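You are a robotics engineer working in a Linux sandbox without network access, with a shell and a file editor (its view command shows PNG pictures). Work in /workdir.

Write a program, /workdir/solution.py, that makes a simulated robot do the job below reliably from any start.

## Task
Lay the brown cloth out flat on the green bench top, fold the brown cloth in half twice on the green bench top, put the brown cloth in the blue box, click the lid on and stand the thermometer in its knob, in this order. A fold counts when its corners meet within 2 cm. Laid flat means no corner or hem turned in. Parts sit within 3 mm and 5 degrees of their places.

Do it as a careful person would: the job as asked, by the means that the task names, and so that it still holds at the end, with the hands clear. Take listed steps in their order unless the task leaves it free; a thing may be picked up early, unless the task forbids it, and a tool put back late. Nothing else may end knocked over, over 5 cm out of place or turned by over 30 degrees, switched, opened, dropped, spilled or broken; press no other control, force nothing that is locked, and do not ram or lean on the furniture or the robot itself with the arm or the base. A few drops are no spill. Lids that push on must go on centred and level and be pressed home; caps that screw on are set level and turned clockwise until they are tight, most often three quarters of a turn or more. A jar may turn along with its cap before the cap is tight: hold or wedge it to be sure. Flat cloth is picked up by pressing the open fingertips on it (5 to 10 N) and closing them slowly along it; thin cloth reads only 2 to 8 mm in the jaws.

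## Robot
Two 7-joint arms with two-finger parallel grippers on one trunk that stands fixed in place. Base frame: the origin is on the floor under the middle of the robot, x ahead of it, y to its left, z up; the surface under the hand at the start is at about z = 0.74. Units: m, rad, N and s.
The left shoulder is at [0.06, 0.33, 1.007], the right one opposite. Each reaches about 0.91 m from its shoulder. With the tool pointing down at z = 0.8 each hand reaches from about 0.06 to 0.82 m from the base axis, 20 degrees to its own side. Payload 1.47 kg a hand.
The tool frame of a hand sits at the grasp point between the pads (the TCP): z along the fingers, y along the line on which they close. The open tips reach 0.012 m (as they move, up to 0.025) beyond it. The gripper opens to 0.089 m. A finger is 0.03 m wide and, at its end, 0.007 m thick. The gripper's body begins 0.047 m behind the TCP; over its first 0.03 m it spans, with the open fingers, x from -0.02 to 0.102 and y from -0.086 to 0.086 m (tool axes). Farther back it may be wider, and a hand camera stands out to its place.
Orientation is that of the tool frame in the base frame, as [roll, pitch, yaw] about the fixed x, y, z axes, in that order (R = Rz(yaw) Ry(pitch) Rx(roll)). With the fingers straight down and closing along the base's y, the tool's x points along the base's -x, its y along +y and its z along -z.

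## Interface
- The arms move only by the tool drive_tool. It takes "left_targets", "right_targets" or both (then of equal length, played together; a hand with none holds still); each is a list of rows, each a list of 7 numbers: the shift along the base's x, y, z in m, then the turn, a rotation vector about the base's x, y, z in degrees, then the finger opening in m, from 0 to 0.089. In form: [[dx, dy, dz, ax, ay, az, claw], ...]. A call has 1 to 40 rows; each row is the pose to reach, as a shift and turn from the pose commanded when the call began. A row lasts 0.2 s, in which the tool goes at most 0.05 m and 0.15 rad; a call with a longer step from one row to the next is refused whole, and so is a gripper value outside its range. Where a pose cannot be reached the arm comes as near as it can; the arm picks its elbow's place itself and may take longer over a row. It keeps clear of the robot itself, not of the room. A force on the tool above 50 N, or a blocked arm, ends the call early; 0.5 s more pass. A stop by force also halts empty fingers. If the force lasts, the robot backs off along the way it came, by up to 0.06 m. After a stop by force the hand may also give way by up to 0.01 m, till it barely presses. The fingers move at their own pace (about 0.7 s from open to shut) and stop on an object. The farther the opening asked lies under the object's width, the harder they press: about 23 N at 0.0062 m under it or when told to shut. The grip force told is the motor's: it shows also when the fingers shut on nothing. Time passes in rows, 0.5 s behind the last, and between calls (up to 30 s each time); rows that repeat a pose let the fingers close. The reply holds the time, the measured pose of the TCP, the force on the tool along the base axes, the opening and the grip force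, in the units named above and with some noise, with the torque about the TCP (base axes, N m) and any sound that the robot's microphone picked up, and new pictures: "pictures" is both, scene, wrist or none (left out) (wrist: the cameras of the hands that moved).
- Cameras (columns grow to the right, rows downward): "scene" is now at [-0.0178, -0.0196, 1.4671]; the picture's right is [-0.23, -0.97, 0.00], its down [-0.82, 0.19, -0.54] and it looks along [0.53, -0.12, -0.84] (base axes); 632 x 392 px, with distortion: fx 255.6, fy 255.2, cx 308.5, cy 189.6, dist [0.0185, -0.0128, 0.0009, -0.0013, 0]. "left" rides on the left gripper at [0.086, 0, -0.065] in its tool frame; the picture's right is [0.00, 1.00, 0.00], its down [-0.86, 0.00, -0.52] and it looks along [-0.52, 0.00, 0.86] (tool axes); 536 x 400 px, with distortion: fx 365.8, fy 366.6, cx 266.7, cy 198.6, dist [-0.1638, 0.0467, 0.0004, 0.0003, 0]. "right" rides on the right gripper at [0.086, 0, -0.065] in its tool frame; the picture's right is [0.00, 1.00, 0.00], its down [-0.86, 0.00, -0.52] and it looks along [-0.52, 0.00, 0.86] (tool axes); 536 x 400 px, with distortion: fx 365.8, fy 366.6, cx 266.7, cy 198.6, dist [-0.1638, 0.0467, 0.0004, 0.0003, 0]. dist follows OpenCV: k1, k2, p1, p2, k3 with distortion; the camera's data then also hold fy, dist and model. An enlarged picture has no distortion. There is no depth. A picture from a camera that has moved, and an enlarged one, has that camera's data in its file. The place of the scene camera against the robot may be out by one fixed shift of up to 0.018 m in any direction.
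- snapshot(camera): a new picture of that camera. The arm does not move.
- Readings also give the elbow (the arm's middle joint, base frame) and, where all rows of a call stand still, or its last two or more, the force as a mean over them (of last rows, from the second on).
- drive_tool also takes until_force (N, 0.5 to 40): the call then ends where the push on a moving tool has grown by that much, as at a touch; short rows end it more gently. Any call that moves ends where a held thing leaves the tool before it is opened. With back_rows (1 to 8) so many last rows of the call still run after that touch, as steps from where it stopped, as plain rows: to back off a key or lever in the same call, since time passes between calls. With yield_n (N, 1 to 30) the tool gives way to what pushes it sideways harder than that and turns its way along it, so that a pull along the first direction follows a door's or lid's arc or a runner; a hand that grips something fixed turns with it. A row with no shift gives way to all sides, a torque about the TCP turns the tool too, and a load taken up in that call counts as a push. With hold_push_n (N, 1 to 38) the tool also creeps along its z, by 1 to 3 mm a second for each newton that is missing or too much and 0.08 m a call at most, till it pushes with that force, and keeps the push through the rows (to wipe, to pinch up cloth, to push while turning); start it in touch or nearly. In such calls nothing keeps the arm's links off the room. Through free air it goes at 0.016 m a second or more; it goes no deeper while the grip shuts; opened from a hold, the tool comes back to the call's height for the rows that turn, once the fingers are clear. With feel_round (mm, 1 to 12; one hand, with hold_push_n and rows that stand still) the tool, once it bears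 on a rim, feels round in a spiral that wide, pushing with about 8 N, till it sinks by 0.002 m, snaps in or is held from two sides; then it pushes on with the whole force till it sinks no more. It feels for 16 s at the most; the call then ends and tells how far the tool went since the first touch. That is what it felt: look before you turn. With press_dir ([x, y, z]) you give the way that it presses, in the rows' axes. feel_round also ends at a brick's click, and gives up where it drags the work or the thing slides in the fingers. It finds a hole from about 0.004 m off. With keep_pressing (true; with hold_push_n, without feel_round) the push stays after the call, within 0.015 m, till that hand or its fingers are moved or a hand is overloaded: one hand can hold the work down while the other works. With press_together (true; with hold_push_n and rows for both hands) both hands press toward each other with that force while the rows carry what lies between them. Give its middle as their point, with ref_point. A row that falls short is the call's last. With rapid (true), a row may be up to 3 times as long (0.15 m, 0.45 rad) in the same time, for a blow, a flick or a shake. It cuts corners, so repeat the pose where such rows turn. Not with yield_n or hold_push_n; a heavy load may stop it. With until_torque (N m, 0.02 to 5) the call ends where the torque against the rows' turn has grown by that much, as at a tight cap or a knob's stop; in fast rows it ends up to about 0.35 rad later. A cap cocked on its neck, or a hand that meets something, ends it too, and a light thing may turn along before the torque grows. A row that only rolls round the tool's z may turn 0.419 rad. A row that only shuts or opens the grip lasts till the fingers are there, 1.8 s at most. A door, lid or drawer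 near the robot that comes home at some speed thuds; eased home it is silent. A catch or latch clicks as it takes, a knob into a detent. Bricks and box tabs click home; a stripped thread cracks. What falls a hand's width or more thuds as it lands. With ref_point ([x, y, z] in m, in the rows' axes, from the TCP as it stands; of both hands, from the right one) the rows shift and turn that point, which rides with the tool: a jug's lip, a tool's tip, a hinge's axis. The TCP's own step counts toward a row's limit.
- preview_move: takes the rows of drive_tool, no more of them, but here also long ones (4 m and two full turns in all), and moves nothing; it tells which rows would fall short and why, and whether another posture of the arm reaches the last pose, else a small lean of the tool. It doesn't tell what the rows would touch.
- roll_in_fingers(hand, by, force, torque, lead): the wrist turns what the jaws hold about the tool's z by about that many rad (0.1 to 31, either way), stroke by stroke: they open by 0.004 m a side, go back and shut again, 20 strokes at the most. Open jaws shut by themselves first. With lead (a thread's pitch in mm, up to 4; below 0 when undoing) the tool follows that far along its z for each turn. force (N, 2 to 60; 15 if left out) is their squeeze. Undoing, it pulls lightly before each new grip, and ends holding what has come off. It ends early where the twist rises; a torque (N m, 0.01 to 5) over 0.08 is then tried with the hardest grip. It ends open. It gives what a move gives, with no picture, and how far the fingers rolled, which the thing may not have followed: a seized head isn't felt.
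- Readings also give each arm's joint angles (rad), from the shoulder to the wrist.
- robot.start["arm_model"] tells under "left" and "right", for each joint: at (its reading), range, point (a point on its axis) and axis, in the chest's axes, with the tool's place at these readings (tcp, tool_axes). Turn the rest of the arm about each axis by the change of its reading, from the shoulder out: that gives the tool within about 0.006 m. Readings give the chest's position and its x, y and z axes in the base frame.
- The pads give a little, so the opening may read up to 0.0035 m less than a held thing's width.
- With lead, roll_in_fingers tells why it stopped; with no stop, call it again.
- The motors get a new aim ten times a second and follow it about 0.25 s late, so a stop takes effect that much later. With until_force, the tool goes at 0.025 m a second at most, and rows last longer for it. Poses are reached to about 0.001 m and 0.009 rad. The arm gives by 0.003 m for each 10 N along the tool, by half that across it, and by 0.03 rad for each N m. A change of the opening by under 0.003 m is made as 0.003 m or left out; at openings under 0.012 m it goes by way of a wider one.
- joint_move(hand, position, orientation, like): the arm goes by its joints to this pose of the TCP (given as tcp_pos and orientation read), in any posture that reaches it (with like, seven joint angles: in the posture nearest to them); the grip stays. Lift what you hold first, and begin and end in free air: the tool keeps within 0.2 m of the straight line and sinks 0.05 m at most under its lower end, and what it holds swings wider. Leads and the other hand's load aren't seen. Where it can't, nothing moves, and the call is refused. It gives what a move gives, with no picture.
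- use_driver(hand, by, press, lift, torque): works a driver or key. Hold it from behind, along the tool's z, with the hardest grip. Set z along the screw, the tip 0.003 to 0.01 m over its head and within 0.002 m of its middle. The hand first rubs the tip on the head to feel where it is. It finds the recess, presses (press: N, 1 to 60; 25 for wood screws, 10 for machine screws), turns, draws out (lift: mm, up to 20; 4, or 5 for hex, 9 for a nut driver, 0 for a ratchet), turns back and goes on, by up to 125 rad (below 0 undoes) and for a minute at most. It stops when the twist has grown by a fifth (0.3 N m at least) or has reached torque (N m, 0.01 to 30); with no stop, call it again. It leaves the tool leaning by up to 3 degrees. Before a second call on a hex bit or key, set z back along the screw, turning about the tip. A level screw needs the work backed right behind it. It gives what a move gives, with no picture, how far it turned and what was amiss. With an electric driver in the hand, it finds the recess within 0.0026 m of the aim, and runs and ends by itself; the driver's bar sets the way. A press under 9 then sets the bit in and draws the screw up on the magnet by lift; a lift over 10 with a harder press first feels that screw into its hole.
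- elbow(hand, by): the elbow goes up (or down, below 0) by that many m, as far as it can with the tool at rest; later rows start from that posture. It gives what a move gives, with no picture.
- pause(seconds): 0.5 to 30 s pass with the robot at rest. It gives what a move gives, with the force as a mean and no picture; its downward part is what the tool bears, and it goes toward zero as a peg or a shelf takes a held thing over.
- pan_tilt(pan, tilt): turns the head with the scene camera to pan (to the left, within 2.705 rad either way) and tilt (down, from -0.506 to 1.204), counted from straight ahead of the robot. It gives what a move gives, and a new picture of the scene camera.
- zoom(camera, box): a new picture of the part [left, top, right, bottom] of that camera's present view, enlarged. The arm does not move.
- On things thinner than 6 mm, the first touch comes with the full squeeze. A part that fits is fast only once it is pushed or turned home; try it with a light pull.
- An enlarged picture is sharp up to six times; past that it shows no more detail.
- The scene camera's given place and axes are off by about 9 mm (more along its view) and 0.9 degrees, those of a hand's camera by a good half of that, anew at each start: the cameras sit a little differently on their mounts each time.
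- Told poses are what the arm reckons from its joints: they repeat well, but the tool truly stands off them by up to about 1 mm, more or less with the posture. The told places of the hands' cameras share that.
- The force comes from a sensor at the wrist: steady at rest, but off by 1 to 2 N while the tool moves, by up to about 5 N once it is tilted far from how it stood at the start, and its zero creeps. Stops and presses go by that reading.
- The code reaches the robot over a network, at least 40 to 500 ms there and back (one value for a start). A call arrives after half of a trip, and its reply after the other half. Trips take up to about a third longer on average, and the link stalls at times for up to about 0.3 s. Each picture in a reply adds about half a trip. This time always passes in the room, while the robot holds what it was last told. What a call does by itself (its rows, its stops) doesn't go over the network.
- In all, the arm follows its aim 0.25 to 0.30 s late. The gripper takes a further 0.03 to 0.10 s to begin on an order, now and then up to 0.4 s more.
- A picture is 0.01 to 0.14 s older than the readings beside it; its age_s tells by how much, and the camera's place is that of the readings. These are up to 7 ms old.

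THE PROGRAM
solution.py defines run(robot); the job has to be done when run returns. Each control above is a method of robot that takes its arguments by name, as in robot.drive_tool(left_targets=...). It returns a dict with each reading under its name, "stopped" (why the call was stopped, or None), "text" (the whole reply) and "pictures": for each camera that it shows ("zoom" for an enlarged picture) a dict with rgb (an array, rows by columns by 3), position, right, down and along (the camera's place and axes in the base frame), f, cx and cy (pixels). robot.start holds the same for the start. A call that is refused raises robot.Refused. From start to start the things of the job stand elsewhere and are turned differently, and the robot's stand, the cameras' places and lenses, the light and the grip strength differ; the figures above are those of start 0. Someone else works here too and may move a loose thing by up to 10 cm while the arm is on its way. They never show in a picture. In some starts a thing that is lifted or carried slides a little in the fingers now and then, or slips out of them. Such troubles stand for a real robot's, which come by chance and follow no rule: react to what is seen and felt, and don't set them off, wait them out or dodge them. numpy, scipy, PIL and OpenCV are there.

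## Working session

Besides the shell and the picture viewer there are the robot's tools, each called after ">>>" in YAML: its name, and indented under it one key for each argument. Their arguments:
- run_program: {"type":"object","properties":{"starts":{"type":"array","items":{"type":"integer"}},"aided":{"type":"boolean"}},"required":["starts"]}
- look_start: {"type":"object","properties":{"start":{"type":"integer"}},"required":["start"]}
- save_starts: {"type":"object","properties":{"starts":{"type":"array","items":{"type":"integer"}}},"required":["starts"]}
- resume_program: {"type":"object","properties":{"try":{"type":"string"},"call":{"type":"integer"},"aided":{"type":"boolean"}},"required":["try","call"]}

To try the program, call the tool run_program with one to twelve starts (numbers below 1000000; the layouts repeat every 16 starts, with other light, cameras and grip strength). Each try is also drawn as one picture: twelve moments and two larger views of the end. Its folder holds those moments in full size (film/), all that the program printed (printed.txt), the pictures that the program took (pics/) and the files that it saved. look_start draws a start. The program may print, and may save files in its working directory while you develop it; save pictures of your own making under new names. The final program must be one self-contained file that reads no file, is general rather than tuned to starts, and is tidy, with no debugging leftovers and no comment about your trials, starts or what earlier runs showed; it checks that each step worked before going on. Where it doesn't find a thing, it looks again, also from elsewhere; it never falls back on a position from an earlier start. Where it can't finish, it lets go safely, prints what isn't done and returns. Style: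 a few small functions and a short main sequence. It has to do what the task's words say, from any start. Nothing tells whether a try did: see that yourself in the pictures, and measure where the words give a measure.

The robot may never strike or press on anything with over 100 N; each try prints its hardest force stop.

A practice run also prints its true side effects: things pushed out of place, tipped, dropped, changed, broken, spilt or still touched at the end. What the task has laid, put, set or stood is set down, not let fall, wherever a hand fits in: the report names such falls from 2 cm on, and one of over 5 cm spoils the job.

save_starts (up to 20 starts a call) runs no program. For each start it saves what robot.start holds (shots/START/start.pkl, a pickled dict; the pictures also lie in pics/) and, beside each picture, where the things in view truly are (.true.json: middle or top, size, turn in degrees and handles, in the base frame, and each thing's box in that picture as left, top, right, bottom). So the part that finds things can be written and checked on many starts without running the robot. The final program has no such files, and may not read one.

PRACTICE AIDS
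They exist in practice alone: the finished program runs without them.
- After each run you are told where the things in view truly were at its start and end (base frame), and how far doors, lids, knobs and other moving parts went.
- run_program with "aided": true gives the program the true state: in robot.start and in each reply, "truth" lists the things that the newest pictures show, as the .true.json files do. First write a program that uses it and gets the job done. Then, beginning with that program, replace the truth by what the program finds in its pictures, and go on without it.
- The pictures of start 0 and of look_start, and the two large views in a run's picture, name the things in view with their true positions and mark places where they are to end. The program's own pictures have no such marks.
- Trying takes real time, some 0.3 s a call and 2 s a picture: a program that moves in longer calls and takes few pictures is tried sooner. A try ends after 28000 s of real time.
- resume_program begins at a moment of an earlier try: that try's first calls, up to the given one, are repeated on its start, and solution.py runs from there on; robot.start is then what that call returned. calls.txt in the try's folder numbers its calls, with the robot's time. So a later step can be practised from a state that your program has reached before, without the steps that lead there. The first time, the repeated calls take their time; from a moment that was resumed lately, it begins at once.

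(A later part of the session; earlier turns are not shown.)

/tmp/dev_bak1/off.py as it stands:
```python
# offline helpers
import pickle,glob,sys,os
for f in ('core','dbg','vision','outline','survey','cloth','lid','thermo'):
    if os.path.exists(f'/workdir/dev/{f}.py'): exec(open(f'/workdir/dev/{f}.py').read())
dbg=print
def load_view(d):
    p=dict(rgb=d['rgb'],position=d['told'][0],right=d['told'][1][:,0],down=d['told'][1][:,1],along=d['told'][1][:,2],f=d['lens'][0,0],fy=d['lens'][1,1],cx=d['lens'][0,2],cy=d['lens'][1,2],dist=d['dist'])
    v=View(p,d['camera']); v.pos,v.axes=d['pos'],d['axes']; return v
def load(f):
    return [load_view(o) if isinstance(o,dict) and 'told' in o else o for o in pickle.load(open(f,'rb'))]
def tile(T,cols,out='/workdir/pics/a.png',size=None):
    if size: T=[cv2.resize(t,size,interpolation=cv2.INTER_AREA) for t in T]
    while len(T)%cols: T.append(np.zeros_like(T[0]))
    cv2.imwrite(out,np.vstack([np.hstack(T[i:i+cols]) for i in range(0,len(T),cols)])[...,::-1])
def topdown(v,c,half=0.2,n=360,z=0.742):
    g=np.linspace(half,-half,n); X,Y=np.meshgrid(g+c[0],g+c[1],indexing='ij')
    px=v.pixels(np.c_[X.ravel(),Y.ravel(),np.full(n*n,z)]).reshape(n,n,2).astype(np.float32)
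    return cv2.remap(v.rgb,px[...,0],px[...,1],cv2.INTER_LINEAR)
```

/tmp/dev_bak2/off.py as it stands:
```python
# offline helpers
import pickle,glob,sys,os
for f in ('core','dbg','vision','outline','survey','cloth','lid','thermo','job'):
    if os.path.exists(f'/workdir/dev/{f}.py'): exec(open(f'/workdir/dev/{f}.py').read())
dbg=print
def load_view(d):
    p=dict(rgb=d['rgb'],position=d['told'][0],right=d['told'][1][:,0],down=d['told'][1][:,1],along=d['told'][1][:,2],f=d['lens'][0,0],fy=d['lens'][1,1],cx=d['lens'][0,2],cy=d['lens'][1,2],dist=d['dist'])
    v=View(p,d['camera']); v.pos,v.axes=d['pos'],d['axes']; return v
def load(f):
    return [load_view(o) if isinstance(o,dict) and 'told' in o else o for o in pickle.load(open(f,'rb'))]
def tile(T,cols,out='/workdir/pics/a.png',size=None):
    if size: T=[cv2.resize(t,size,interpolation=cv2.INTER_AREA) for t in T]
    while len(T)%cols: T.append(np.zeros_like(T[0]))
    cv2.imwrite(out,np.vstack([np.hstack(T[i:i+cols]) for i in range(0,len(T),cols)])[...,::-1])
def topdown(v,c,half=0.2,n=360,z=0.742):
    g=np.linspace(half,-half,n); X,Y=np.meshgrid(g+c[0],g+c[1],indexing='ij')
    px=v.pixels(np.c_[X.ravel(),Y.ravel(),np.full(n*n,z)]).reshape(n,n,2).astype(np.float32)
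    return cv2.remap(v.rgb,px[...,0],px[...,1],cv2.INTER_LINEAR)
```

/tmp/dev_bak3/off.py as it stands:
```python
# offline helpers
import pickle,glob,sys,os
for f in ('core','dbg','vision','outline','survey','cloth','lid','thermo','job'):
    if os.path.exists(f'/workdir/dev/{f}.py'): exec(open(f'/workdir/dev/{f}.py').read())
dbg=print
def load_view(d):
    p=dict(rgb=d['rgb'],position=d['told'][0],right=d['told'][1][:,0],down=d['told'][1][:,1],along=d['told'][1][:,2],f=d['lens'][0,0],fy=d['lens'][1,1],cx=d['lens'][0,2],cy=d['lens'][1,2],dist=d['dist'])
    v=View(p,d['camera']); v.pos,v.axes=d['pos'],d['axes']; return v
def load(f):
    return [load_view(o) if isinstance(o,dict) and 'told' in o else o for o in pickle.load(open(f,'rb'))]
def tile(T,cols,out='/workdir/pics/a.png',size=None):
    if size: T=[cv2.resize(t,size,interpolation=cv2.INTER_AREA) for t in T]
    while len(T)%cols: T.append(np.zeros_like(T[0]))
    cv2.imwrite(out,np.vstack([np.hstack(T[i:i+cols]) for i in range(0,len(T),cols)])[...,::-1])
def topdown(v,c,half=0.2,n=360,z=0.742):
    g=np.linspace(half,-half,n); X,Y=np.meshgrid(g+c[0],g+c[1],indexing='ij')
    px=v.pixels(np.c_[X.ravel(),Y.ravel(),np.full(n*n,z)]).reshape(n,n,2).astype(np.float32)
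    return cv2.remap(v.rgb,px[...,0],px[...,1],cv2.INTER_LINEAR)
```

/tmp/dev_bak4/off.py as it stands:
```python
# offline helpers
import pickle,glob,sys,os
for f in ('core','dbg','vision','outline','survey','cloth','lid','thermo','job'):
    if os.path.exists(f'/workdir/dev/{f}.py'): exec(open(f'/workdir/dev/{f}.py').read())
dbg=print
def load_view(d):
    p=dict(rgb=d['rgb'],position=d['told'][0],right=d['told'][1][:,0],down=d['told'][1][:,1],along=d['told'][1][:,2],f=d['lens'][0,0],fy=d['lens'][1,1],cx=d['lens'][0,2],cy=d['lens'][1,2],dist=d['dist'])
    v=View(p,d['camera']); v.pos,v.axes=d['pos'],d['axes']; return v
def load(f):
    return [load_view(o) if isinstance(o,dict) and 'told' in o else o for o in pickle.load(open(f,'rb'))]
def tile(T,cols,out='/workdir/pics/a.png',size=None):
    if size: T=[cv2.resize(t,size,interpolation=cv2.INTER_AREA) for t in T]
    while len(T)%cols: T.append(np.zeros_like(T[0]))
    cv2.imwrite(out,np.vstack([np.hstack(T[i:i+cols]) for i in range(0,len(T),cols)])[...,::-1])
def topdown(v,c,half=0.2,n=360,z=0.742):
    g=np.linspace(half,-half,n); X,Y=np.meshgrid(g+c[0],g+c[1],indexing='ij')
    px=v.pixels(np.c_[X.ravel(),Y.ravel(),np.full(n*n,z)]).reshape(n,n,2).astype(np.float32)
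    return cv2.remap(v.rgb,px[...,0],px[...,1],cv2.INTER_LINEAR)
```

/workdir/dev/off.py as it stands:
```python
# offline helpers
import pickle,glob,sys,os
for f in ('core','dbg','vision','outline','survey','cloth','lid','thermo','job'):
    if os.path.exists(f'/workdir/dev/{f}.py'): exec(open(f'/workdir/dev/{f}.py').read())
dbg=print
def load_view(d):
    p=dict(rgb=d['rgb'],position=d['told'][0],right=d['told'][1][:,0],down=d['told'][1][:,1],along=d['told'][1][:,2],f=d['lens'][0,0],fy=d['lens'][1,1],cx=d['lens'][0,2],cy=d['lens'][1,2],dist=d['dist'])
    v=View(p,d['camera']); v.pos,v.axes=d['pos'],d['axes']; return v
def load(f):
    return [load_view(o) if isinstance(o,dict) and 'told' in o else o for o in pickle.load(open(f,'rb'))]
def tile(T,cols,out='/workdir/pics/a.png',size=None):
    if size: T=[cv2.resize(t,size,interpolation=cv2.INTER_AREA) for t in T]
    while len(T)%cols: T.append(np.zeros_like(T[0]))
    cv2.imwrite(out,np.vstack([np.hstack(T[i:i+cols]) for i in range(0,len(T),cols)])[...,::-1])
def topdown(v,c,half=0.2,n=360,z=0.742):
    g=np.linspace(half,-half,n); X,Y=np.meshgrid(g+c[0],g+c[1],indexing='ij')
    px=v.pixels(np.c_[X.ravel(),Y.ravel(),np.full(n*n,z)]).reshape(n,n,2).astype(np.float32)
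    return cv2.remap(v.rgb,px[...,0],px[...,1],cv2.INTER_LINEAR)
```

View /workdir/pics/a.png

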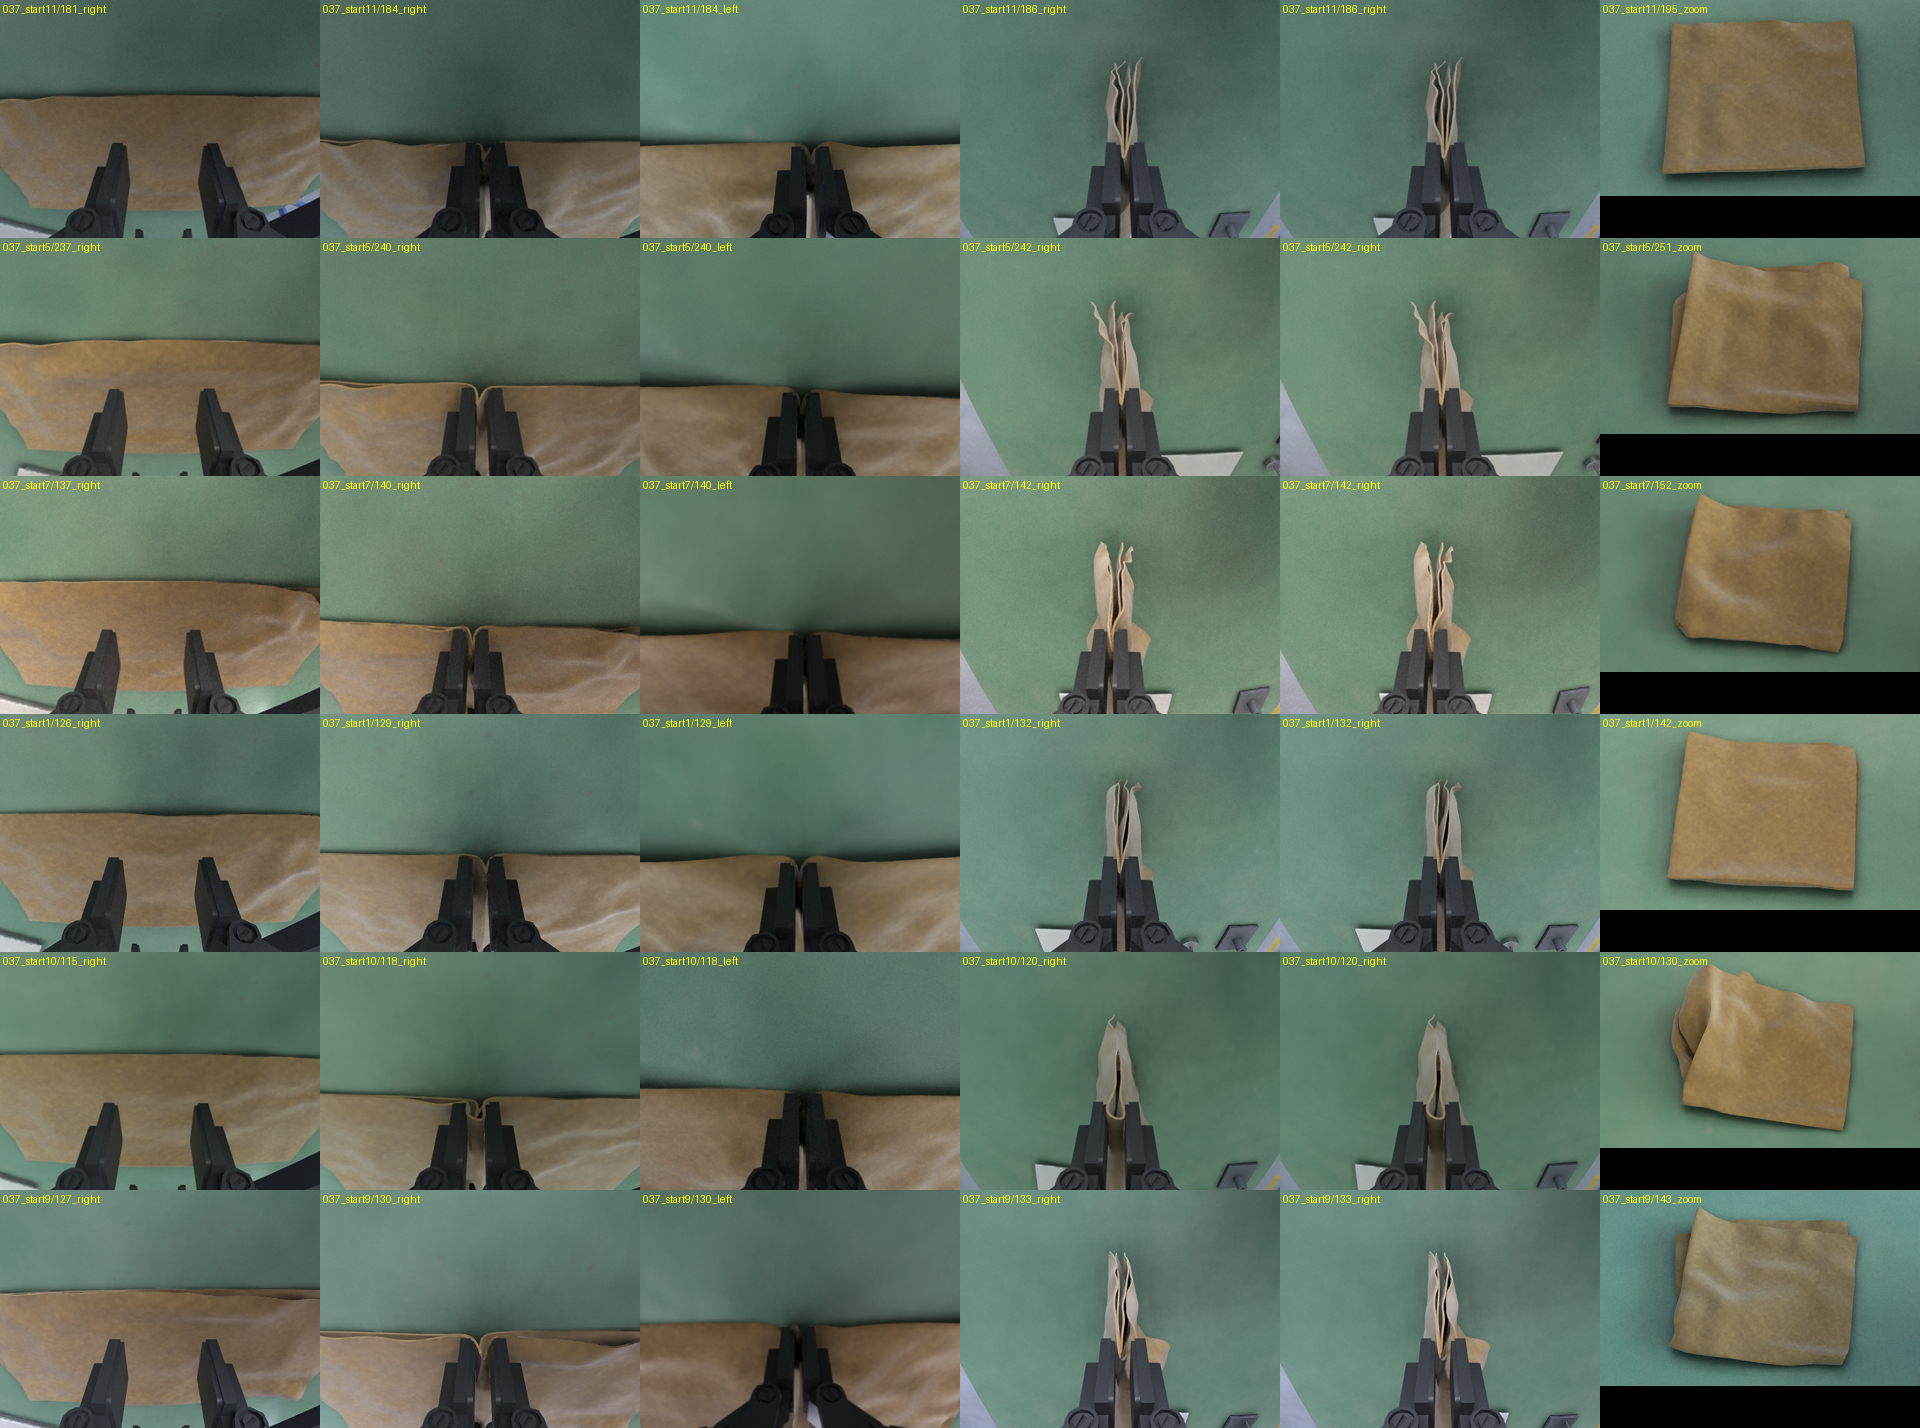

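```bash
cd /workdir && python3 /tmp/seq.py 6 300 037_start3 037_start5:1-8 037_start11:1-4
```

```text
(no output)
```

View /workdir/pics/a.png

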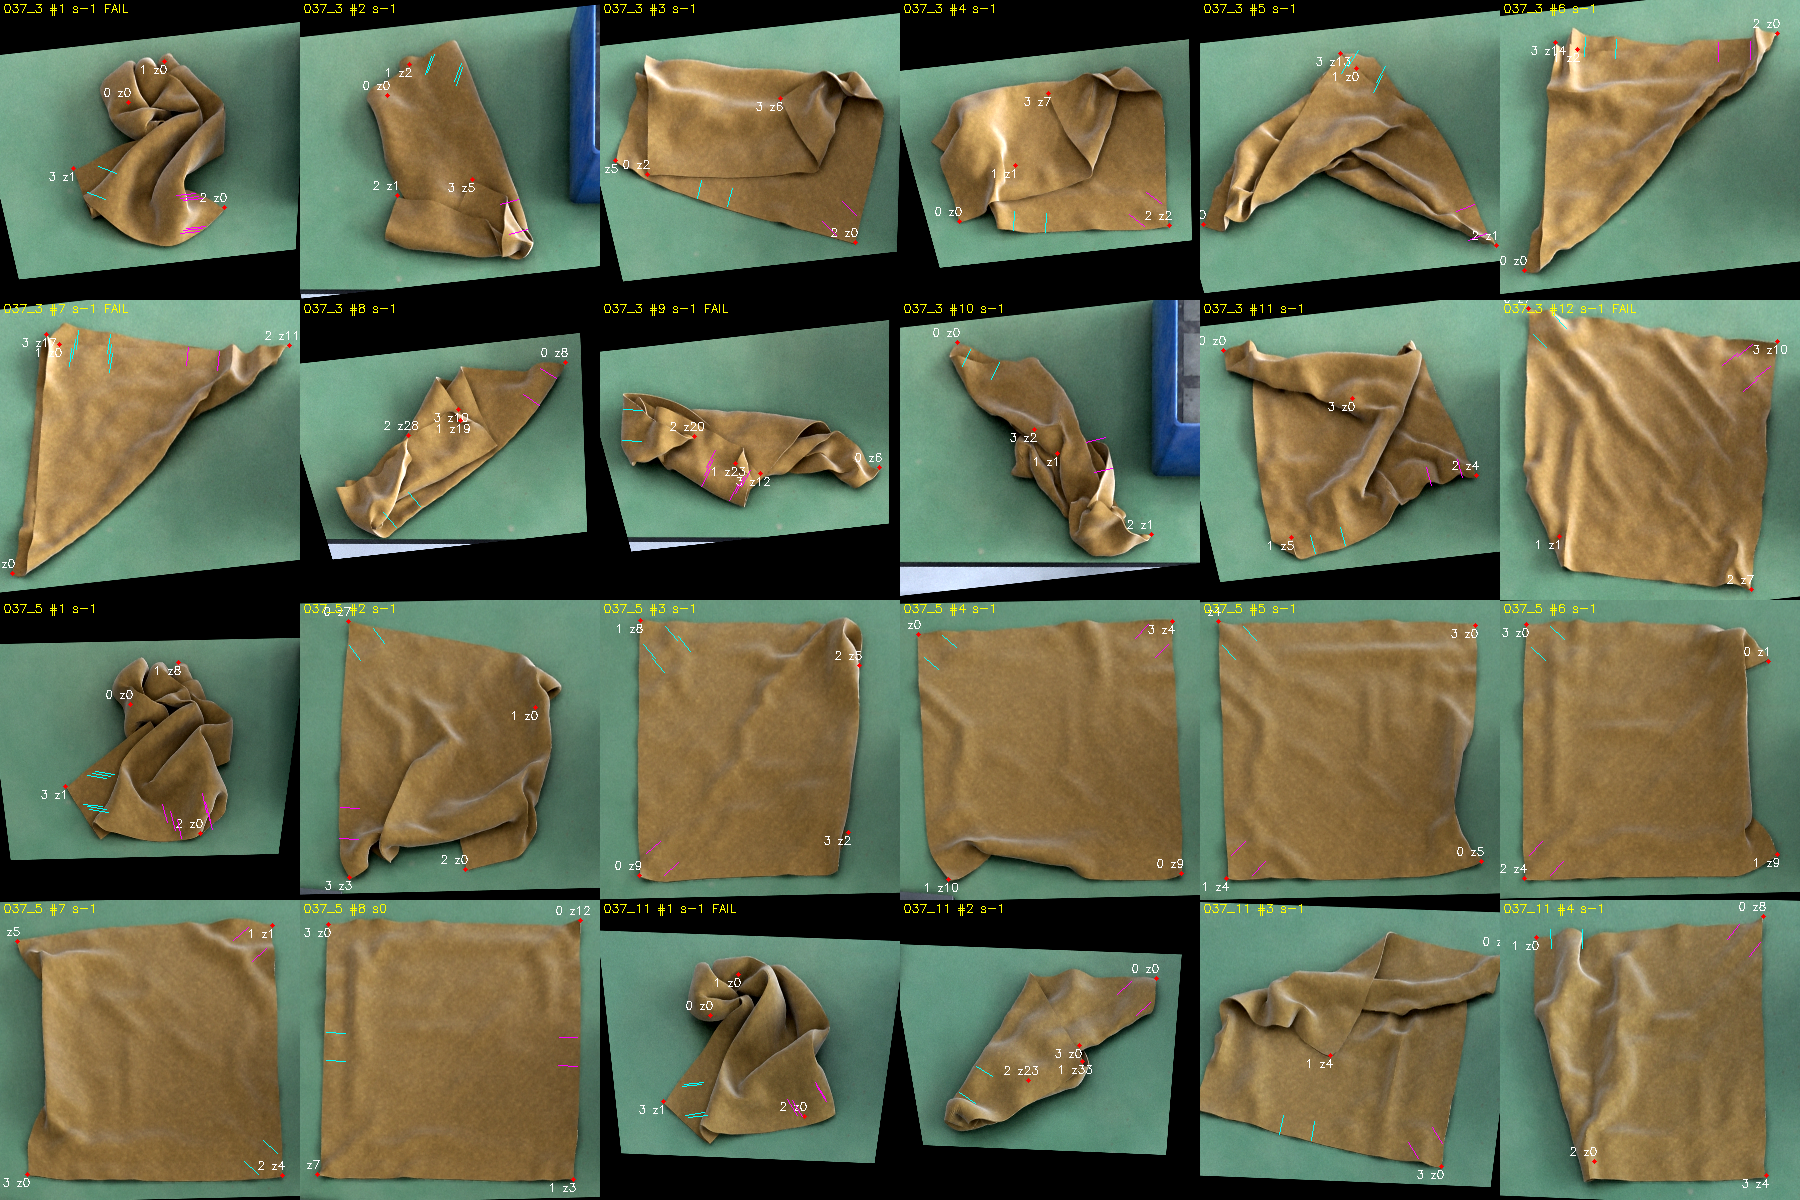

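```bash
cd /workdir && cat > /tmp/pin.py <<'E'
import re,glob,sys,numpy as np
rows=[]
for r in sys.argv[1:]:
  for d in sorted(glob.glob(f'/workdir/runs/{r}_*')):
    cur={}
    for l in open(d+'/log.txt'):
        m=re.match(r'\[(\d+)\] (go<pinch|press<pinch|pinch)<(\w+)',l)
        if not m: continue
        for h,x,y,z,F,w in re.findall(r'\| (l|r) \[([-\d.]+), ([-\d.]+), ([-\d.]+)\] y-?\d+ l\[.*?\] F(\[.*?\]) w([\d.]+)',l):
            if m.group(2)=='go<pinch': cur[h]=[]
            cur[h].append((float(z),eval(F),float(w)))
            if m.group(2)=='pinch' and len(cur[h])==4 and m.group(3)=='spread_once':
                c=cur[h]; rows.append((c[3][2],d[-11:],m.group(1),h,len(re.findall(r'\| [lr] \[',l)),*[round((k[0]-0.765)*1000,1) for k in c[:3]],c[1][1],c[2][1],c[1][2],c[2][2]))
for r in sorted(rows,key=lambda r:r[0]):
    if r[0]<0.0015: print(*r)
ok=[r for r in rows if r[0]>=0.0015]; print(len(ok),len(rows))
print(np.percentile([r[6] for r in ok],[5,25,50,75,95]),np.percentile([r[7] for r in ok],[5,25,50,75,95]))
for r in ok[::8]: print(*r)
E
python3 /tmp/pin.py 037
```

```text
0.0 /037_start0 90 l 1 5.5 0.2 1.1 [-0.4, -0.3, 7.4] [0.9, 1.6, 7.5] 0.0407 0.0
0.0 /037_start0 151 r 1 5.1 -1.0 -0.6 [-0.9, -0.2, 5.3] [-0.6, -2.9, 7.8] 0.0403 0.0
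0.0 /037_start0 155 r 1 4.8 -1.1 0.8 [-1.3, 1.8, 10.1] [-0.3, 3.2, 10.8] 0.0471 0.0
0.0 /037_start0 159 r 1 5.1 -2.1 1.4 [-1.5, 1.0, 9.9] [-0.5, 2.3, 10.2] 0.0536 0.0053
0.0 /037_start0 178 l 1 5.5 -0.3 1.0 [-1.2, -0.1, 7.4] [0.5, 1.4, 7.8] 0.0403 0.0
0.0 /037_start0 237 l 2 5.6 1.2 1.0 [-0.8, 0.5, 7.9] [0.9, 1.7, 7.5] 0.0361 0.0
0.0 037_start10 117 r 1 4.5 2.0 1.8 [-0.5, -0.6, 8.1] [0.2, 0.8, 7.6] 0.0364 0.0
0.0 037_start10 127 l 1 4.9 -0.6 -0.4 [-1.2, -0.6, 5.2] [-0.4, 1.7, 8.0] 0.0399 0.0
0.0 037_start10 131 l 1 5.2 -0.9 1.4 [-1.9, -1.4, 11.0] [1.2, 0.7, 10.2] 0.0476 0.0
0.0 037_start11 64 l 1 5.0 1.1 1.3 [-1.1, 0.5, 7.9] [0.2, -0.2, 7.0] 0.0367 0.0011
0.0 037_start11 74 r 1 4.5 0.7 1.7 [-0.3, 1.1, 6.8] [-0.3, 1.4, 6.6] 0.0364 0.0
0.0 /037_start3 70 r 1 4.6 -0.9 -1.0 [-1.8, -1.9, 6.2] [-2.1, -1.4, 8.4] 0.0353 0.0
0.0 /037_start3 74 r 1 5.4 -1.8 -0.3 [-2.2, -3.4, 8.4] [-0.2, -0.6, 1.9] 0.0418 0.0124
0.0 /037_start3 78 r 1 5.0 -2.6 -0.1 [-0.6, -2.3, 8.3] [-0.1, -0.4, 1.3] 0.0484 0.018
0.0 /037_start3 94 l 2 5.3 2.9 3.1 [-1.0, 0.7, 7.7] [1.2, 0.9, 7.6] 0.0363 0.0
0.0 /037_start3 202 l 1 5.6 0.2 1.2 [0.0, -1.0, 7.1] [0.5, -2.3, 7.1] 0.0403 0.0
0.0 /037_start3 206 l 1 5.6 -1.5 0.9 [-1.4, -0.5, 10.5] [0.3, -2.3, 10.2] 0.0477 0.0
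0.0 /037_start3 210 l 1 5.2 -1.9 1.6 [-1.6, -1.7, 9.9] [1.0, -3.1, 9.6] 0.0536 0.0
0.0 /037_start3 247 r 1 5.0 -1.5 -0.4 [-0.6, -0.2, 8.6] [0.4, 1.3, 7.9] 0.0412 0.0
0.0 /037_start3 255 r 1 5.2 -2.1 0.7 [1.1, 2.0, 8.6] [1.2, 2.6, 10.0] 0.0524 0.0
0.0 /037_start4 161 r 1 5.1 -1.1 0.1 [-1.9, 0.0, 7.8] [-1.2, 1.2, 7.9] 0.0404 0.0
0.0 /037_start4 175 l 1 4.6 -0.9 -0.6 [-1.6, 0.7, 7.4] [-1.1, -1.2, 7.5] 0.04 0.0
0.0 /037_start4 179 l 1 5.0 -1.6 -0.4 [-4.4, 1.3, 10.1] [-2.5, -0.1, 10.8] 0.046 0.0
0.0 /037_start4 183 l 1 4.9 -2.5 -0.5 [-1.3, -0.2, 7.4] [-3.0, -1.7, 9.5] 0.0524 0.0
0.0 /037_start4 219 l 1 4.1 -0.2 1.1 [-2.3, -1.7, 8.5] [-1.6, 0.5, 9.2] 0.0404 0.0
0.0 /037_start5 63 l 1 5.0 1.1 0.9 [-1.7, 1.0, 7.7] [-1.5, 1.1, 7.5] 0.0364 0.0
0.0 /037_start5 77 r 1 4.9 -0.6 -0.1 [-1.6, 0.3, 7.9] [-1.5, -1.1, 9.1] 0.0408 0.0
0.0 /037_start5 81 r 1 5.2 -1.4 0.7 [-0.9, 0.9, 9.9] [1.1, -1.3, 8.2] 0.0468 0.0
0.0 /037_start6 82 l 1 4.6 0.1 0.5 [-0.8, 1.6, 7.7] [0.2, 0.0, 6.9] 0.0403 0.0
0.0 /037_start6 86 l 1 5.0 -1.2 1.2 [-1.6, 1.3, 9.6] [-3.8, 0.0, 10.6] 0.0464 0.0077
0.0 /037_start9 47 l 1 4.8 1.9 1.5 [-1.2, 1.7, 8.4] [-1.6, 0.1, 8.4] 0.0357 0.0
0.0 /037_start9 57 r 1 5.4 -0.8 -1.0 [0.2, -1.2, 4.6] [-0.2, -1.8, 7.6] 0.0359 0.0
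0.0 /037_start9 61 r 1 4.6 -1.1 0.1 [0.5, -1.2, 9.2] [0.3, -0.4, 10.1] 0.0428 0.0
0.0 /037_start9 135 r 1 4.9 -1.6 -0.9 [0.0, -2.0, 6.4] [-2.9, -1.1, 8.3] 0.0399 0.0
0.0 /037_start9 139 r 1 4.8 -2.6 -1.3 [-0.4, -1.4, 7.6] [-3.5, -1.2, 10.0] 0.0468 0.0
0.0008 /037_start4 253 r 2 5.2 0.8 0.5 [-1.7, -0.6, 7.8] [0.5, -1.5, 8.2] 0.0364 0.0012
0.0008 /037_start5 116 l 2 2.9 1.0 1.1 [-1.5, -0.1, 7.7] [1.0, 1.2, 7.5] 0.0359 0.0008
0.0012 /037_start3 156 l 2 6.1 1.5 2.2 [-1.5, -0.4, 7.7] [-0.4, 0.9, 8.1] 0.0403 0.0012
0.0012 /037_start3 251 r 1 5.6 -1.9 1.0 [1.6, 1.7, 8.8] [1.4, 2.7, 9.6] 0.0468 0.0015
0.0012 /037_start4 121 l 1 5.2 0.1 1.5 [-2.1, -1.4, 7.9] [-1.1, -1.4, 7.8] 0.0408 0.0012
146 186
[-1.05  0.5   0.9   1.2   2.55] [0.8 1.2 1.4 2.1 3.3]
0.0019 /037_start0 47 l 1 5.3 2.9 2.7 [-0.8, 1.4, 7.2] [-1.1, 0.0, 8.0] 0.0361 0.0019
0.0023 /037_start0 145 l 1 5.0 0.7 1.4 [-1.1, 1.1, 7.8] [0.2, 1.1, 8.6] 0.0403 0.0046
0.003 /037_start0 237 r 2 5.5 0.8 1.3 [-1.5, -0.2, 8.0] [1.1, -0.7, 7.5] 0.0365 0.0027
0.0021 037_start10 47 l 1 4.9 1.4 1.6 [-1.5, 1.1, 8.6] [-0.4, -1.0, 8.0] 0.036 0.0021
0.0024 037_start10 165 l 2 5.6 1.5 1.6 [-0.1, -0.1, 7.5] [-1.0, 1.1, 6.9] 0.0357 0.0024
0.0025 037_start11 131 l 2 4.6 0.8 2.2 [-1.3, -0.3, 7.8] [0.8, 1.2, 7.4] 0.04 0.0028
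0.0071 /037_start3 140 l 1 5.1 1.2 2.5 [-0.6, -1.5, 7.1] [-1.1, -3.6, 10.2] 0.04 0.0084
0.0043 /037_start3 241 l 1 5.3 3.2 4.6 [-0.6, 0.2, 8.6] [0.5, -0.4, 8.1] 0.0409 0.0099
0.0016 /037_start4 47 l 1 4.5 1.4 1.6 [-1.7, 1.0, 7.9] [-0.4, 0.3, 7.0] 0.036 0.0023
0.0029 /037_start4 169 r 1 5.2 0.1 2.8 [-2.7, -0.3, 10.4] [-1.3, 0.5, 9.7] 0.0524 0.0056
0.002 /037_start4 257 r 1 5.5 -0.1 1.0 [-1.5, -0.8, 10.2] [-1.2, -0.7, 8.9] 0.042 0.006
0.0023 /037_start5 100 r 2 5.0 0.5 1.5 [-0.8, -1.8, 8.6] [-1.8, -0.5, 7.7] 0.04 0.0023
0.0023 /037_start5 166 r 2 5.0 0.8 1.2 [-1.2, -1.5, 8.8] [-1.2, 1.0, 7.5] 0.0369 0.0023
0.0038 /037_start6 90 l 1 4.9 -2.3 0.6 [-2.2, 1.0, 9.9] [-3.9, -0.1, 10.8] 0.0538 0.0048
0.0016 /037_start7 85 r 2 5.0 0.6 1.0 [0.2, -0.2, 7.0] [-1.3, 1.1, 8.0] 0.0365 0.0016
0.0028 /037_start8 88 r 2 4.9 1.0 1.5 [0.0, -2.1, 9.0] [-0.5, 1.2, 8.1] 0.036 0.0028
0.0031 /037_start8 158 r 2 4.0 1.0 1.2 [-0.7, -0.6, 8.3] [-0.3, -1.5, 8.3] 0.0363 0.0031
0.0021 /037_start9 65 r 1 5.2 -1.7 1.4 [0.6, -1.9, 11.7] [-0.3, 0.3, 10.2] 0.0491 0.0021
0.0027 /037_start9 198 l 2 5.0 0.7 1.1 [-0.6, -0.3, 9.1] [0.1, 1.4, 6.9] 0.0367 0.0027
```

```bash
cd /workdir && grep -B9 "fell short" runs/037_start0/log.txt runs/037_start9/log.txt -h | grep -v STATE | cut -c1-330; echo; grep -B12 -m1 "does not look" runs/037_start2/log.txt | cut -c1-260; cat dev/thermo.py
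```

```text
[64] look<hover<spread_once snapshot t=112.0 taken
   stray 0
   TRUE cloth hover  0.77 0.768 d [308, 270, 228, 241, 427, 292]
[65] go<pinch<spread_once  t=113.8 | l [0.6564, 0.0366, 0.77] y34 l[0, 0] F[0.0, 0.3, -0.1] w0.0365
[66] press<pinch<spread_once  t=116.0 | l [0.6585, 0.036, 0.7661] y34 l[0, 0] F[-1.7, 0.6, 8.1] w0.0369
[67] press<pinch<spread_once  t=119.3 | l [0.6452, 0.0269, 0.7664] y34 l[0, 0] F[0.9, 1.8, 8.3] w0.0027
[68] pinch<spread_once<pack_cloth  t=120.6 | l [0.6417, 0.0271, 0.7792] y34 l[0, 0] F[-0.1, 0.3, 0.0] w0.0027
[69] go<spread_once<pack_cloth  t=123.0 | l [0.6764, 0.0172, 0.7989] y34 l[0, 0] F[-0.1, 0.3, -0.2] w0.0027
[70] go<hover<spread_once  t=128.3 | r [0.4719, -0.0134, 0.9522] y-247 l[0, 0] F[0.3, 0.2, -0.5] w0.0475 right hand SHORT: row 20 (row 20: the arm would meet the other arm; short by 0.007 m and 0.035 rad)
FAILED the right hand fell short of its aim
--
[127] look<hover<spread_once snapshot t=261.7 taken
   stray 0
   TRUE cloth hover  0.84 0.776 d [282, 271, 292, 263, 452, 321]
[128] go<pinch<spread_once  t=263.6 | l [0.6529, 0.0941, 0.7697] y39 l[0, 0] F[-0.1, 0.4, 0.2] w0.0365
[129] press<pinch<spread_once  t=265.7 | l [0.6543, 0.0934, 0.766] y40 l[0, 0] F[-0.9, 0.4, 8.0] w0.0369
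[130] press<pinch<spread_once  t=269.1 | l [0.6423, 0.0828, 0.7664] y40 l[0, 0] F[0.2, 2.0, 8.7] w0.0027
[131] pinch<spread_once<pack_cloth  t=271.2 | l [0.639, 0.0825, 0.7785] y40 l[0, 0] F[0.1, 0.3, 0.1] w0.0027
[132] go<spread_once<pack_cloth  t=272.5 | l [0.6771, 0.0804, 0.7983] y40 l[0, 0] F[-0.2, 0.2, -0.3] w0.0027
[133] go<hover<spread_once  t=277.5 | r [0.4748, 0.0383, 0.9419] y-248 l[0, 0] F[0.1, 0.6, -0.5] w0.0441 right hand SHORT: row 21 (row 21: the arm would meet the other arm; short by 0.019 m and 0.105 rad)
FAILED the right hand fell short of its aim
--
[155] look<hover<spread_once snapshot t=359.1 taken
   stray 0
   TRUE cloth hover  0.25 0.781 d [102, 95, 37, 112, 83, 129]
[156] go<pinch<spread_once  t=361.1 | l [0.4911, 0.2406, 0.7703] y103 l[0, 0] F[0.9, 0.1, -0.1] w0.0397
[157] press<pinch<spread_once  t=363.3 | l [0.4926, 0.2404, 0.7654] y103 l[0, 0] F[-0.8, -0.2, 8.3] w0.0399
[158] press<pinch<spread_once  t=367.7 | l [0.4936, 0.2402, 0.7668] y103 l[1, 0] F[1.3, -0.5, 8.2] w0.0044
[159] pinch<spread_once<pack_cloth  t=369.1 | l [0.4912, 0.2411, 0.7816] y103 l[0, 0] F[0.9, -0.3, -0.6] w0.0044
[160] go<spread_once<pack_cloth  t=370.2 | l [0.5183, 0.262, 0.8019] y103 l[0, 0] F[0.8, -0.1, -0.6] w0.0044
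[161] go<hover<spread_once  t=375.2 | r [0.3599, 0.1257, 0.9248] y-3 l[0, 0] F[0.1, -0.5, 0.4] w0.0399 right hand SHORT: row 16 (row 16: joint 1 at its end (1 is at the shoulder); short by 0.015 m and 0.035 rad)
FAILED the right hand fell short of its aim

[19] zoom<find<search zoom t=28.6 5.12 times
   FIT lid [0.7569 0.336  8.4821] 0.79 ([0.756, 0.336, 0.76], 8.0, 0)
[20] look<search<locate snapshot t=28.6 taken
[21] zoom<find<search zoom t=28.6 5.49 times
   FIT stand [ 0.4313  0.3755 89.9973] 0.57 ([0.43, 0.375, 0.758], -90.0, 0)
[22] look<search<small_things snapshot t=28.6 taken
[23] look<search<find_thermometer snapshot t=28.6 taken
[24] go<look_from<find_thermometer  t=32.5 | l [0.5609, 0.2532, 0.8885] y45 l[0, 0] F[-0.3, 0.1, -0.2] w0.0888
[25] go<look_from<find_thermometer  t=36.8 | l [0.5465, 0.2492, 0.8894] y165 l[0, 0] F[0.2, 0.0, 0.0] w0.0888
   TH [0.5412 0.2399 0.773 ] 0 2 [(0, 1.28), (57, 2.91), (90, 3.03), (180, 3.36)] ([0.541, 0.241, 0.76], -147.0, 0)
[26] go<seize<take_thermometer  t=38.4 | l [0.5407, 0.2403, 0.9194] y170 l[0, 0] F[0.5, 0.2, -0.3] w0.062
[27] go<look_from<seize  t=40.0 | l [0.5416, 0.24, 0.8327] y170 l[0, 0] F[0.0, -0.1, -0.3] w0.062
FAILED the thermometer does not look as it should

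# ------------------------------------------------------------------ the thermometer

DIAL, STEM_END = 0.04, 0.033      # the dial's width; from the dial's middle to the stem's end
FACE = [(-0.0065, 0.0194)]
BACK = [(0.0065, 0.02), (STEM_END, 0.002)]
FLANK = [(-0.007, 0.0188), (0.007, 0.018), (STEM_END, 0.002)]     # its sides mirror the bench and look narrower
# For each tilt of the stem from straight down in which it can rest: the height of the dial's middle, and what shows.
RESTS = {0: (STEM_END, FACE), 57: (0.0206, FLANK), 90: (0.02, FLANK), 180: (0.007, BACK)}


def stem_frame(tilt, way):
    return Rot.from_euler("yz", [180 - tilt, way], degrees=True)


def strange(view, world, near=None, within=0.0):
    """The mask of what is on the bench besides cloth, box, lid and stand."""
    stand = np.vstack([solid("stand", world.stand, 0.004), rings(at(world.stand, BENCH), [(0.036, 0.016)])])
    mask = bench_mask(view, world, near, within) & ~view.mask("green") & ~grown(view.mask("brown"), 2)
    for points, bright in ((stand, view.mask("white")), (solid("box", world.box, 0.012), False),
                           (solid("lid", world.lid, 0.006), False)):
        if near is None or gap(points, near) < within + 0.05:
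            mask &= ~view.region(points) | bright
    return grown(grown(mask & (view.bright > 0.45), -1), 1)


def spot_thermometer(scene, world):
    for contour in blobs(strange(scene, world), 12):
        middle, radius = cv2.minEnclosingCircle(np.float32(scene.on_plane(contour, BENCH + 0.025)))
        if 0.012 < radius < 0.05:
            return np.array(middle)
    raise Failed("the thermometer is not in view")


def hull_points(view, mask):
    hull = cv2.convexHull(largest(mask, 400, "thermometer"))
    return view.flat(blobs(cv2.fillConvexPoly(np.zeros(mask.shape, np.uint8), hull, 1))[0][::3])


def see_thermometer(views, world, near, tilts=RESTS):
    """How the thermometer rests in a hand's pictures: the dial's middle, the stem's tilt and the way it points."""
    masks = [strange(view, world, near, 0.07) for view in views]
    whites = [grown(grown(mask & view.mask("white"), -2), 2) for view, mask in zip(views, masks)]
    fits = []
    for tilt in (t for t in tilts if t or all(blobs(white, 400) for white in whites)):
        height, profile = RESTS[tilt]
        sightings = [(view, hull_points(view, mask)) for view, mask in zip(views, masks if tilt else whites)]
        guess = views[0].on_plane(largest(masks[0], 400, "thermometer"), BENCH + height).mean(0)
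        for foot in [BENCH] + [BENCH + SOLIDS["stand"][2]] * bool(gap(guess, solid("stand", world.stand)) < 0.01):
            place, misfit = fit_shape(lambda p: rings(at(p, foot + height), profile, stem_frame(tilt, p[2])),
                                      sightings, guess, range(0, 360, 45 if tilt % 180 else 360), noise=2.0)
            fits.append(SimpleNamespace(middle=at(place, foot + height), tilt=tilt, way=place[2], misfit=misfit))
    best = min(fits, key=lambda fit: fit.misfit, default=None)
    if best: dbg("   TH", best.middle, best.tilt, int(best.way), [(f.tilt, round(float(f.misfit), 2)) for f in fits], dbg_true("thermometer"))  #DBG
    if not best or best.misfit > 2.6:
        raise Failed("the thermometer does not look as it should")
    return best


def small_things(rig, world):
    """The outlines of the stand and the thermometer."""
    locate(rig, world, "stand")
    world.thermometer = search(rig, lambda scene: spot_thermometer(scene, world))
    return solid("stand", world.stand), rings(at(world.thermometer, BENCH), [(0, 0.03)])


def find_thermometer(rig, world, hand=None):
    """Looks at the thermometer from two sides with the hand that is to take it."""
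    near = search(rig, lambda scene: spot_thermometer(scene, world))
    hand = hand or ("right" if stretch_of("right", near) < 0.68 and near[1] < world.middle[1] + 0.1 else "left")
    views = [look_from(rig, hand, eye_pose(hand, at(near, BENCH + 0.03), 0.2, yaw * SIDE[hand])) for yaw in (45, 165)]
    dbg_save("th", views)  #DBG
    return hand, see_thermometer(views, world, near)


def dial_depth(tilt):
    """How far beyond the TCP the dial's middle is taken."""
    return 0.0215 if tilt == 180 else 0.009


def take_thermometer(rig, world, hand, seen, lean=0):
    """Grips the dial by its rim, the hand turned to where it has room, the camera over the face if it lies askew."""
    post, knob = (rings(at(p, 0), [(0, KNOB / 2)]) for p in (world.stand, world.lid))

    def cost(grip):
        fingers, body = slab(np.r_[seen.middle[:2], grip.yaw], (0.03, 0.085), 0), footprint(grip)
        pairs = [(fingers, post), (body, solid("box", world.box, 0.005))]
        pairs += [(fingers, solid("stand", world.stand)), (fingers, solid("lid", world.lid))] * (seen.tilt > 0)
        pairs += [(body, post), (body, knob)] * bool(lean)
        twist = abs(grip.yaw - 170 * SIDE[hand])
        return (sum(max(0, 0.008 - gap(*pair)) for pair in pairs) * 1000 + max(0, twist - 125)
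                + (abs(wrapped(grip.yaw - seen.way)) if seen.tilt % 180 else twist) / 180)

    yaws = (seen.way, seen.way + 180) if seen.tilt % 180 else range(0, 360, 10)
    depth = dial_depth(seen.tilt) - 0.012 * np.sin(np.radians(-lean))
    grip = min((leaning(seen.middle, wrist_yaw(hand, yaw), lean, 0.062, depth) for yaw in yaws), key=cost)
    shift = lambda view: see_thermometer([view], world, seen.middle, [seen.tilt]).middle[:2] - seen.middle[:2]
    return seize(rig, hand, grip, shift, DIAL)


def move_thermometer(rig, world, hand, seen, place, upright):
    """Carries the thermometer to a free place; if asked, tips it there toward standing on its stem."""
    lean = -20 if upright and seen.tilt == 180 else 0
    grip = take_thermometer(rig, world, hand, seen, lean)
    depth = (seen.middle - grip.pos) @ grip.rot.apply(UP)
    upright = upright and (seen.tilt % 180 == 0 or abs(wrapped(grip.yaw - seen.way)) < 90)
    yaw = (168 if upright else 90) * SIDE[hand]
    pose = lambda tilt, lean, depth, grip=0.0: leaning(at(place, BENCH + RESTS[tilt][0]), yaw, lean, grip, depth)
    goal = pose(seen.tilt, lean, depth)
    rig.go({hand: [p.but(pos=at(p.pos, goal.pos[2] + 0.055)) for p in (grip, goal)]}, step=0.035)
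    if upright and seen.tilt == 180:
        rig.go({hand: pose(90, 60, depth).moved(0.04 * UP)})
        set_down(rig, hand, pose(90, 60, depth), 0.047)
        rig.go({hand: [pose(90, angle, 0.012, 0.047) for angle in (45, 20, 0, -27)]})
        dbg(dbg_true("thermometer"))  #DBG
        rig.go({hand: shut_on(rig, hand, pose(90, -27, 0.012), DIAL).moved(0.035 * UP)}, step=0.02)
        goal = pose(0, 63, 0.012)
    elif upright:
        goal = pose(57, 33, depth) if seen.tilt == 90 else pose(0, seen.tilt, depth)
    rig.go({hand: goal.moved(0.03 * UP)})
    set_down(rig, hand, goal, 0.062)
    withdraw(rig, hand)
    rig.park(hand)


def covered(view, place):
    """Whether something hides the top of the knob on the closed box."""
    return view.mask("blue")[view.region(rings(at(place, SEATED + LID_HEIGHT), [(0, 0.006)]))].mean() < 0.5


def feed_stem(rig, world, grip):
    """Takes the upright thermometer over the box and feeds its stem into the knob; tells whether it went in."""
    over = lambda place: grip.but(pos=at(place, grip.pos[2] + SEATED - BENCH + LID_HEIGHT))
    aside = over(world.box[:2] + 0.05 * direction(grip.yaw)).moved(0.02 * UP)
    rig.go({"right": grip.but(pos=at(grip.pos, aside.pos[2]))})
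    world.lid = np.r_[see_knob(look_from(rig, "right", aside), world.box, SEATED), world.box[2]]
    touch = over(world.lid)
    for _ in range(2):
        rig.go({"right": touch.moved(0.014 * UP)}, step=0.015)
        rig.move({"right": touch.moved(-0.028 * UP)}, step=0.003, until_force=4)
        if push_down(rig, 8, 6) > touch.pos[2] - 0.012:
            push_down(rig, 10, 2, feel_round=6)
        sunk = touch.pos[2] - push_down(rig, 12, 5)
        dbg("   sunk", sunk, dbg_true("thermometer"), dbg_true("lid"))  #DBG
        if sunk > 0.012:
            return True
    return False


def stand_in_knob(rig, world):
    """Stands the thermometer up within the right hand's reach, takes it by the dial and sets it into the knob."""
    for _ in range(4):
        hand, seen = find_thermometer(rig, world)
        if hand == "right" and seen.tilt == 0:
            break
        move_thermometer(rig, world, hand, seen, world.middle, upright=True)
    else:
        raise Failed("the thermometer does not stay upright")
    grip = take_thermometer(rig, world, "right", seen)
    if not feed_stem(rig, world, grip):
        rig.go({"right": [p.but(pos=at(p.pos, 0.95)) for p in (rig.pose("right"), grip)]}, step=0.025)
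        set_down(rig, "right", grip, 0.062)
        raise Failed("the stem does not find the bore")
    rig.go({"right": rig.pose("right").but(grip=0.062)}, rest=1)
    withdraw(rig, "right")
    if not covered(look_from(rig, "right", eye_pose("right", at(world.lid, SEATED + LID_HEIGHT), 0.2, grip.yaw)), world.lid):
        raise Failed("the thermometer did not stay in the knob")
```

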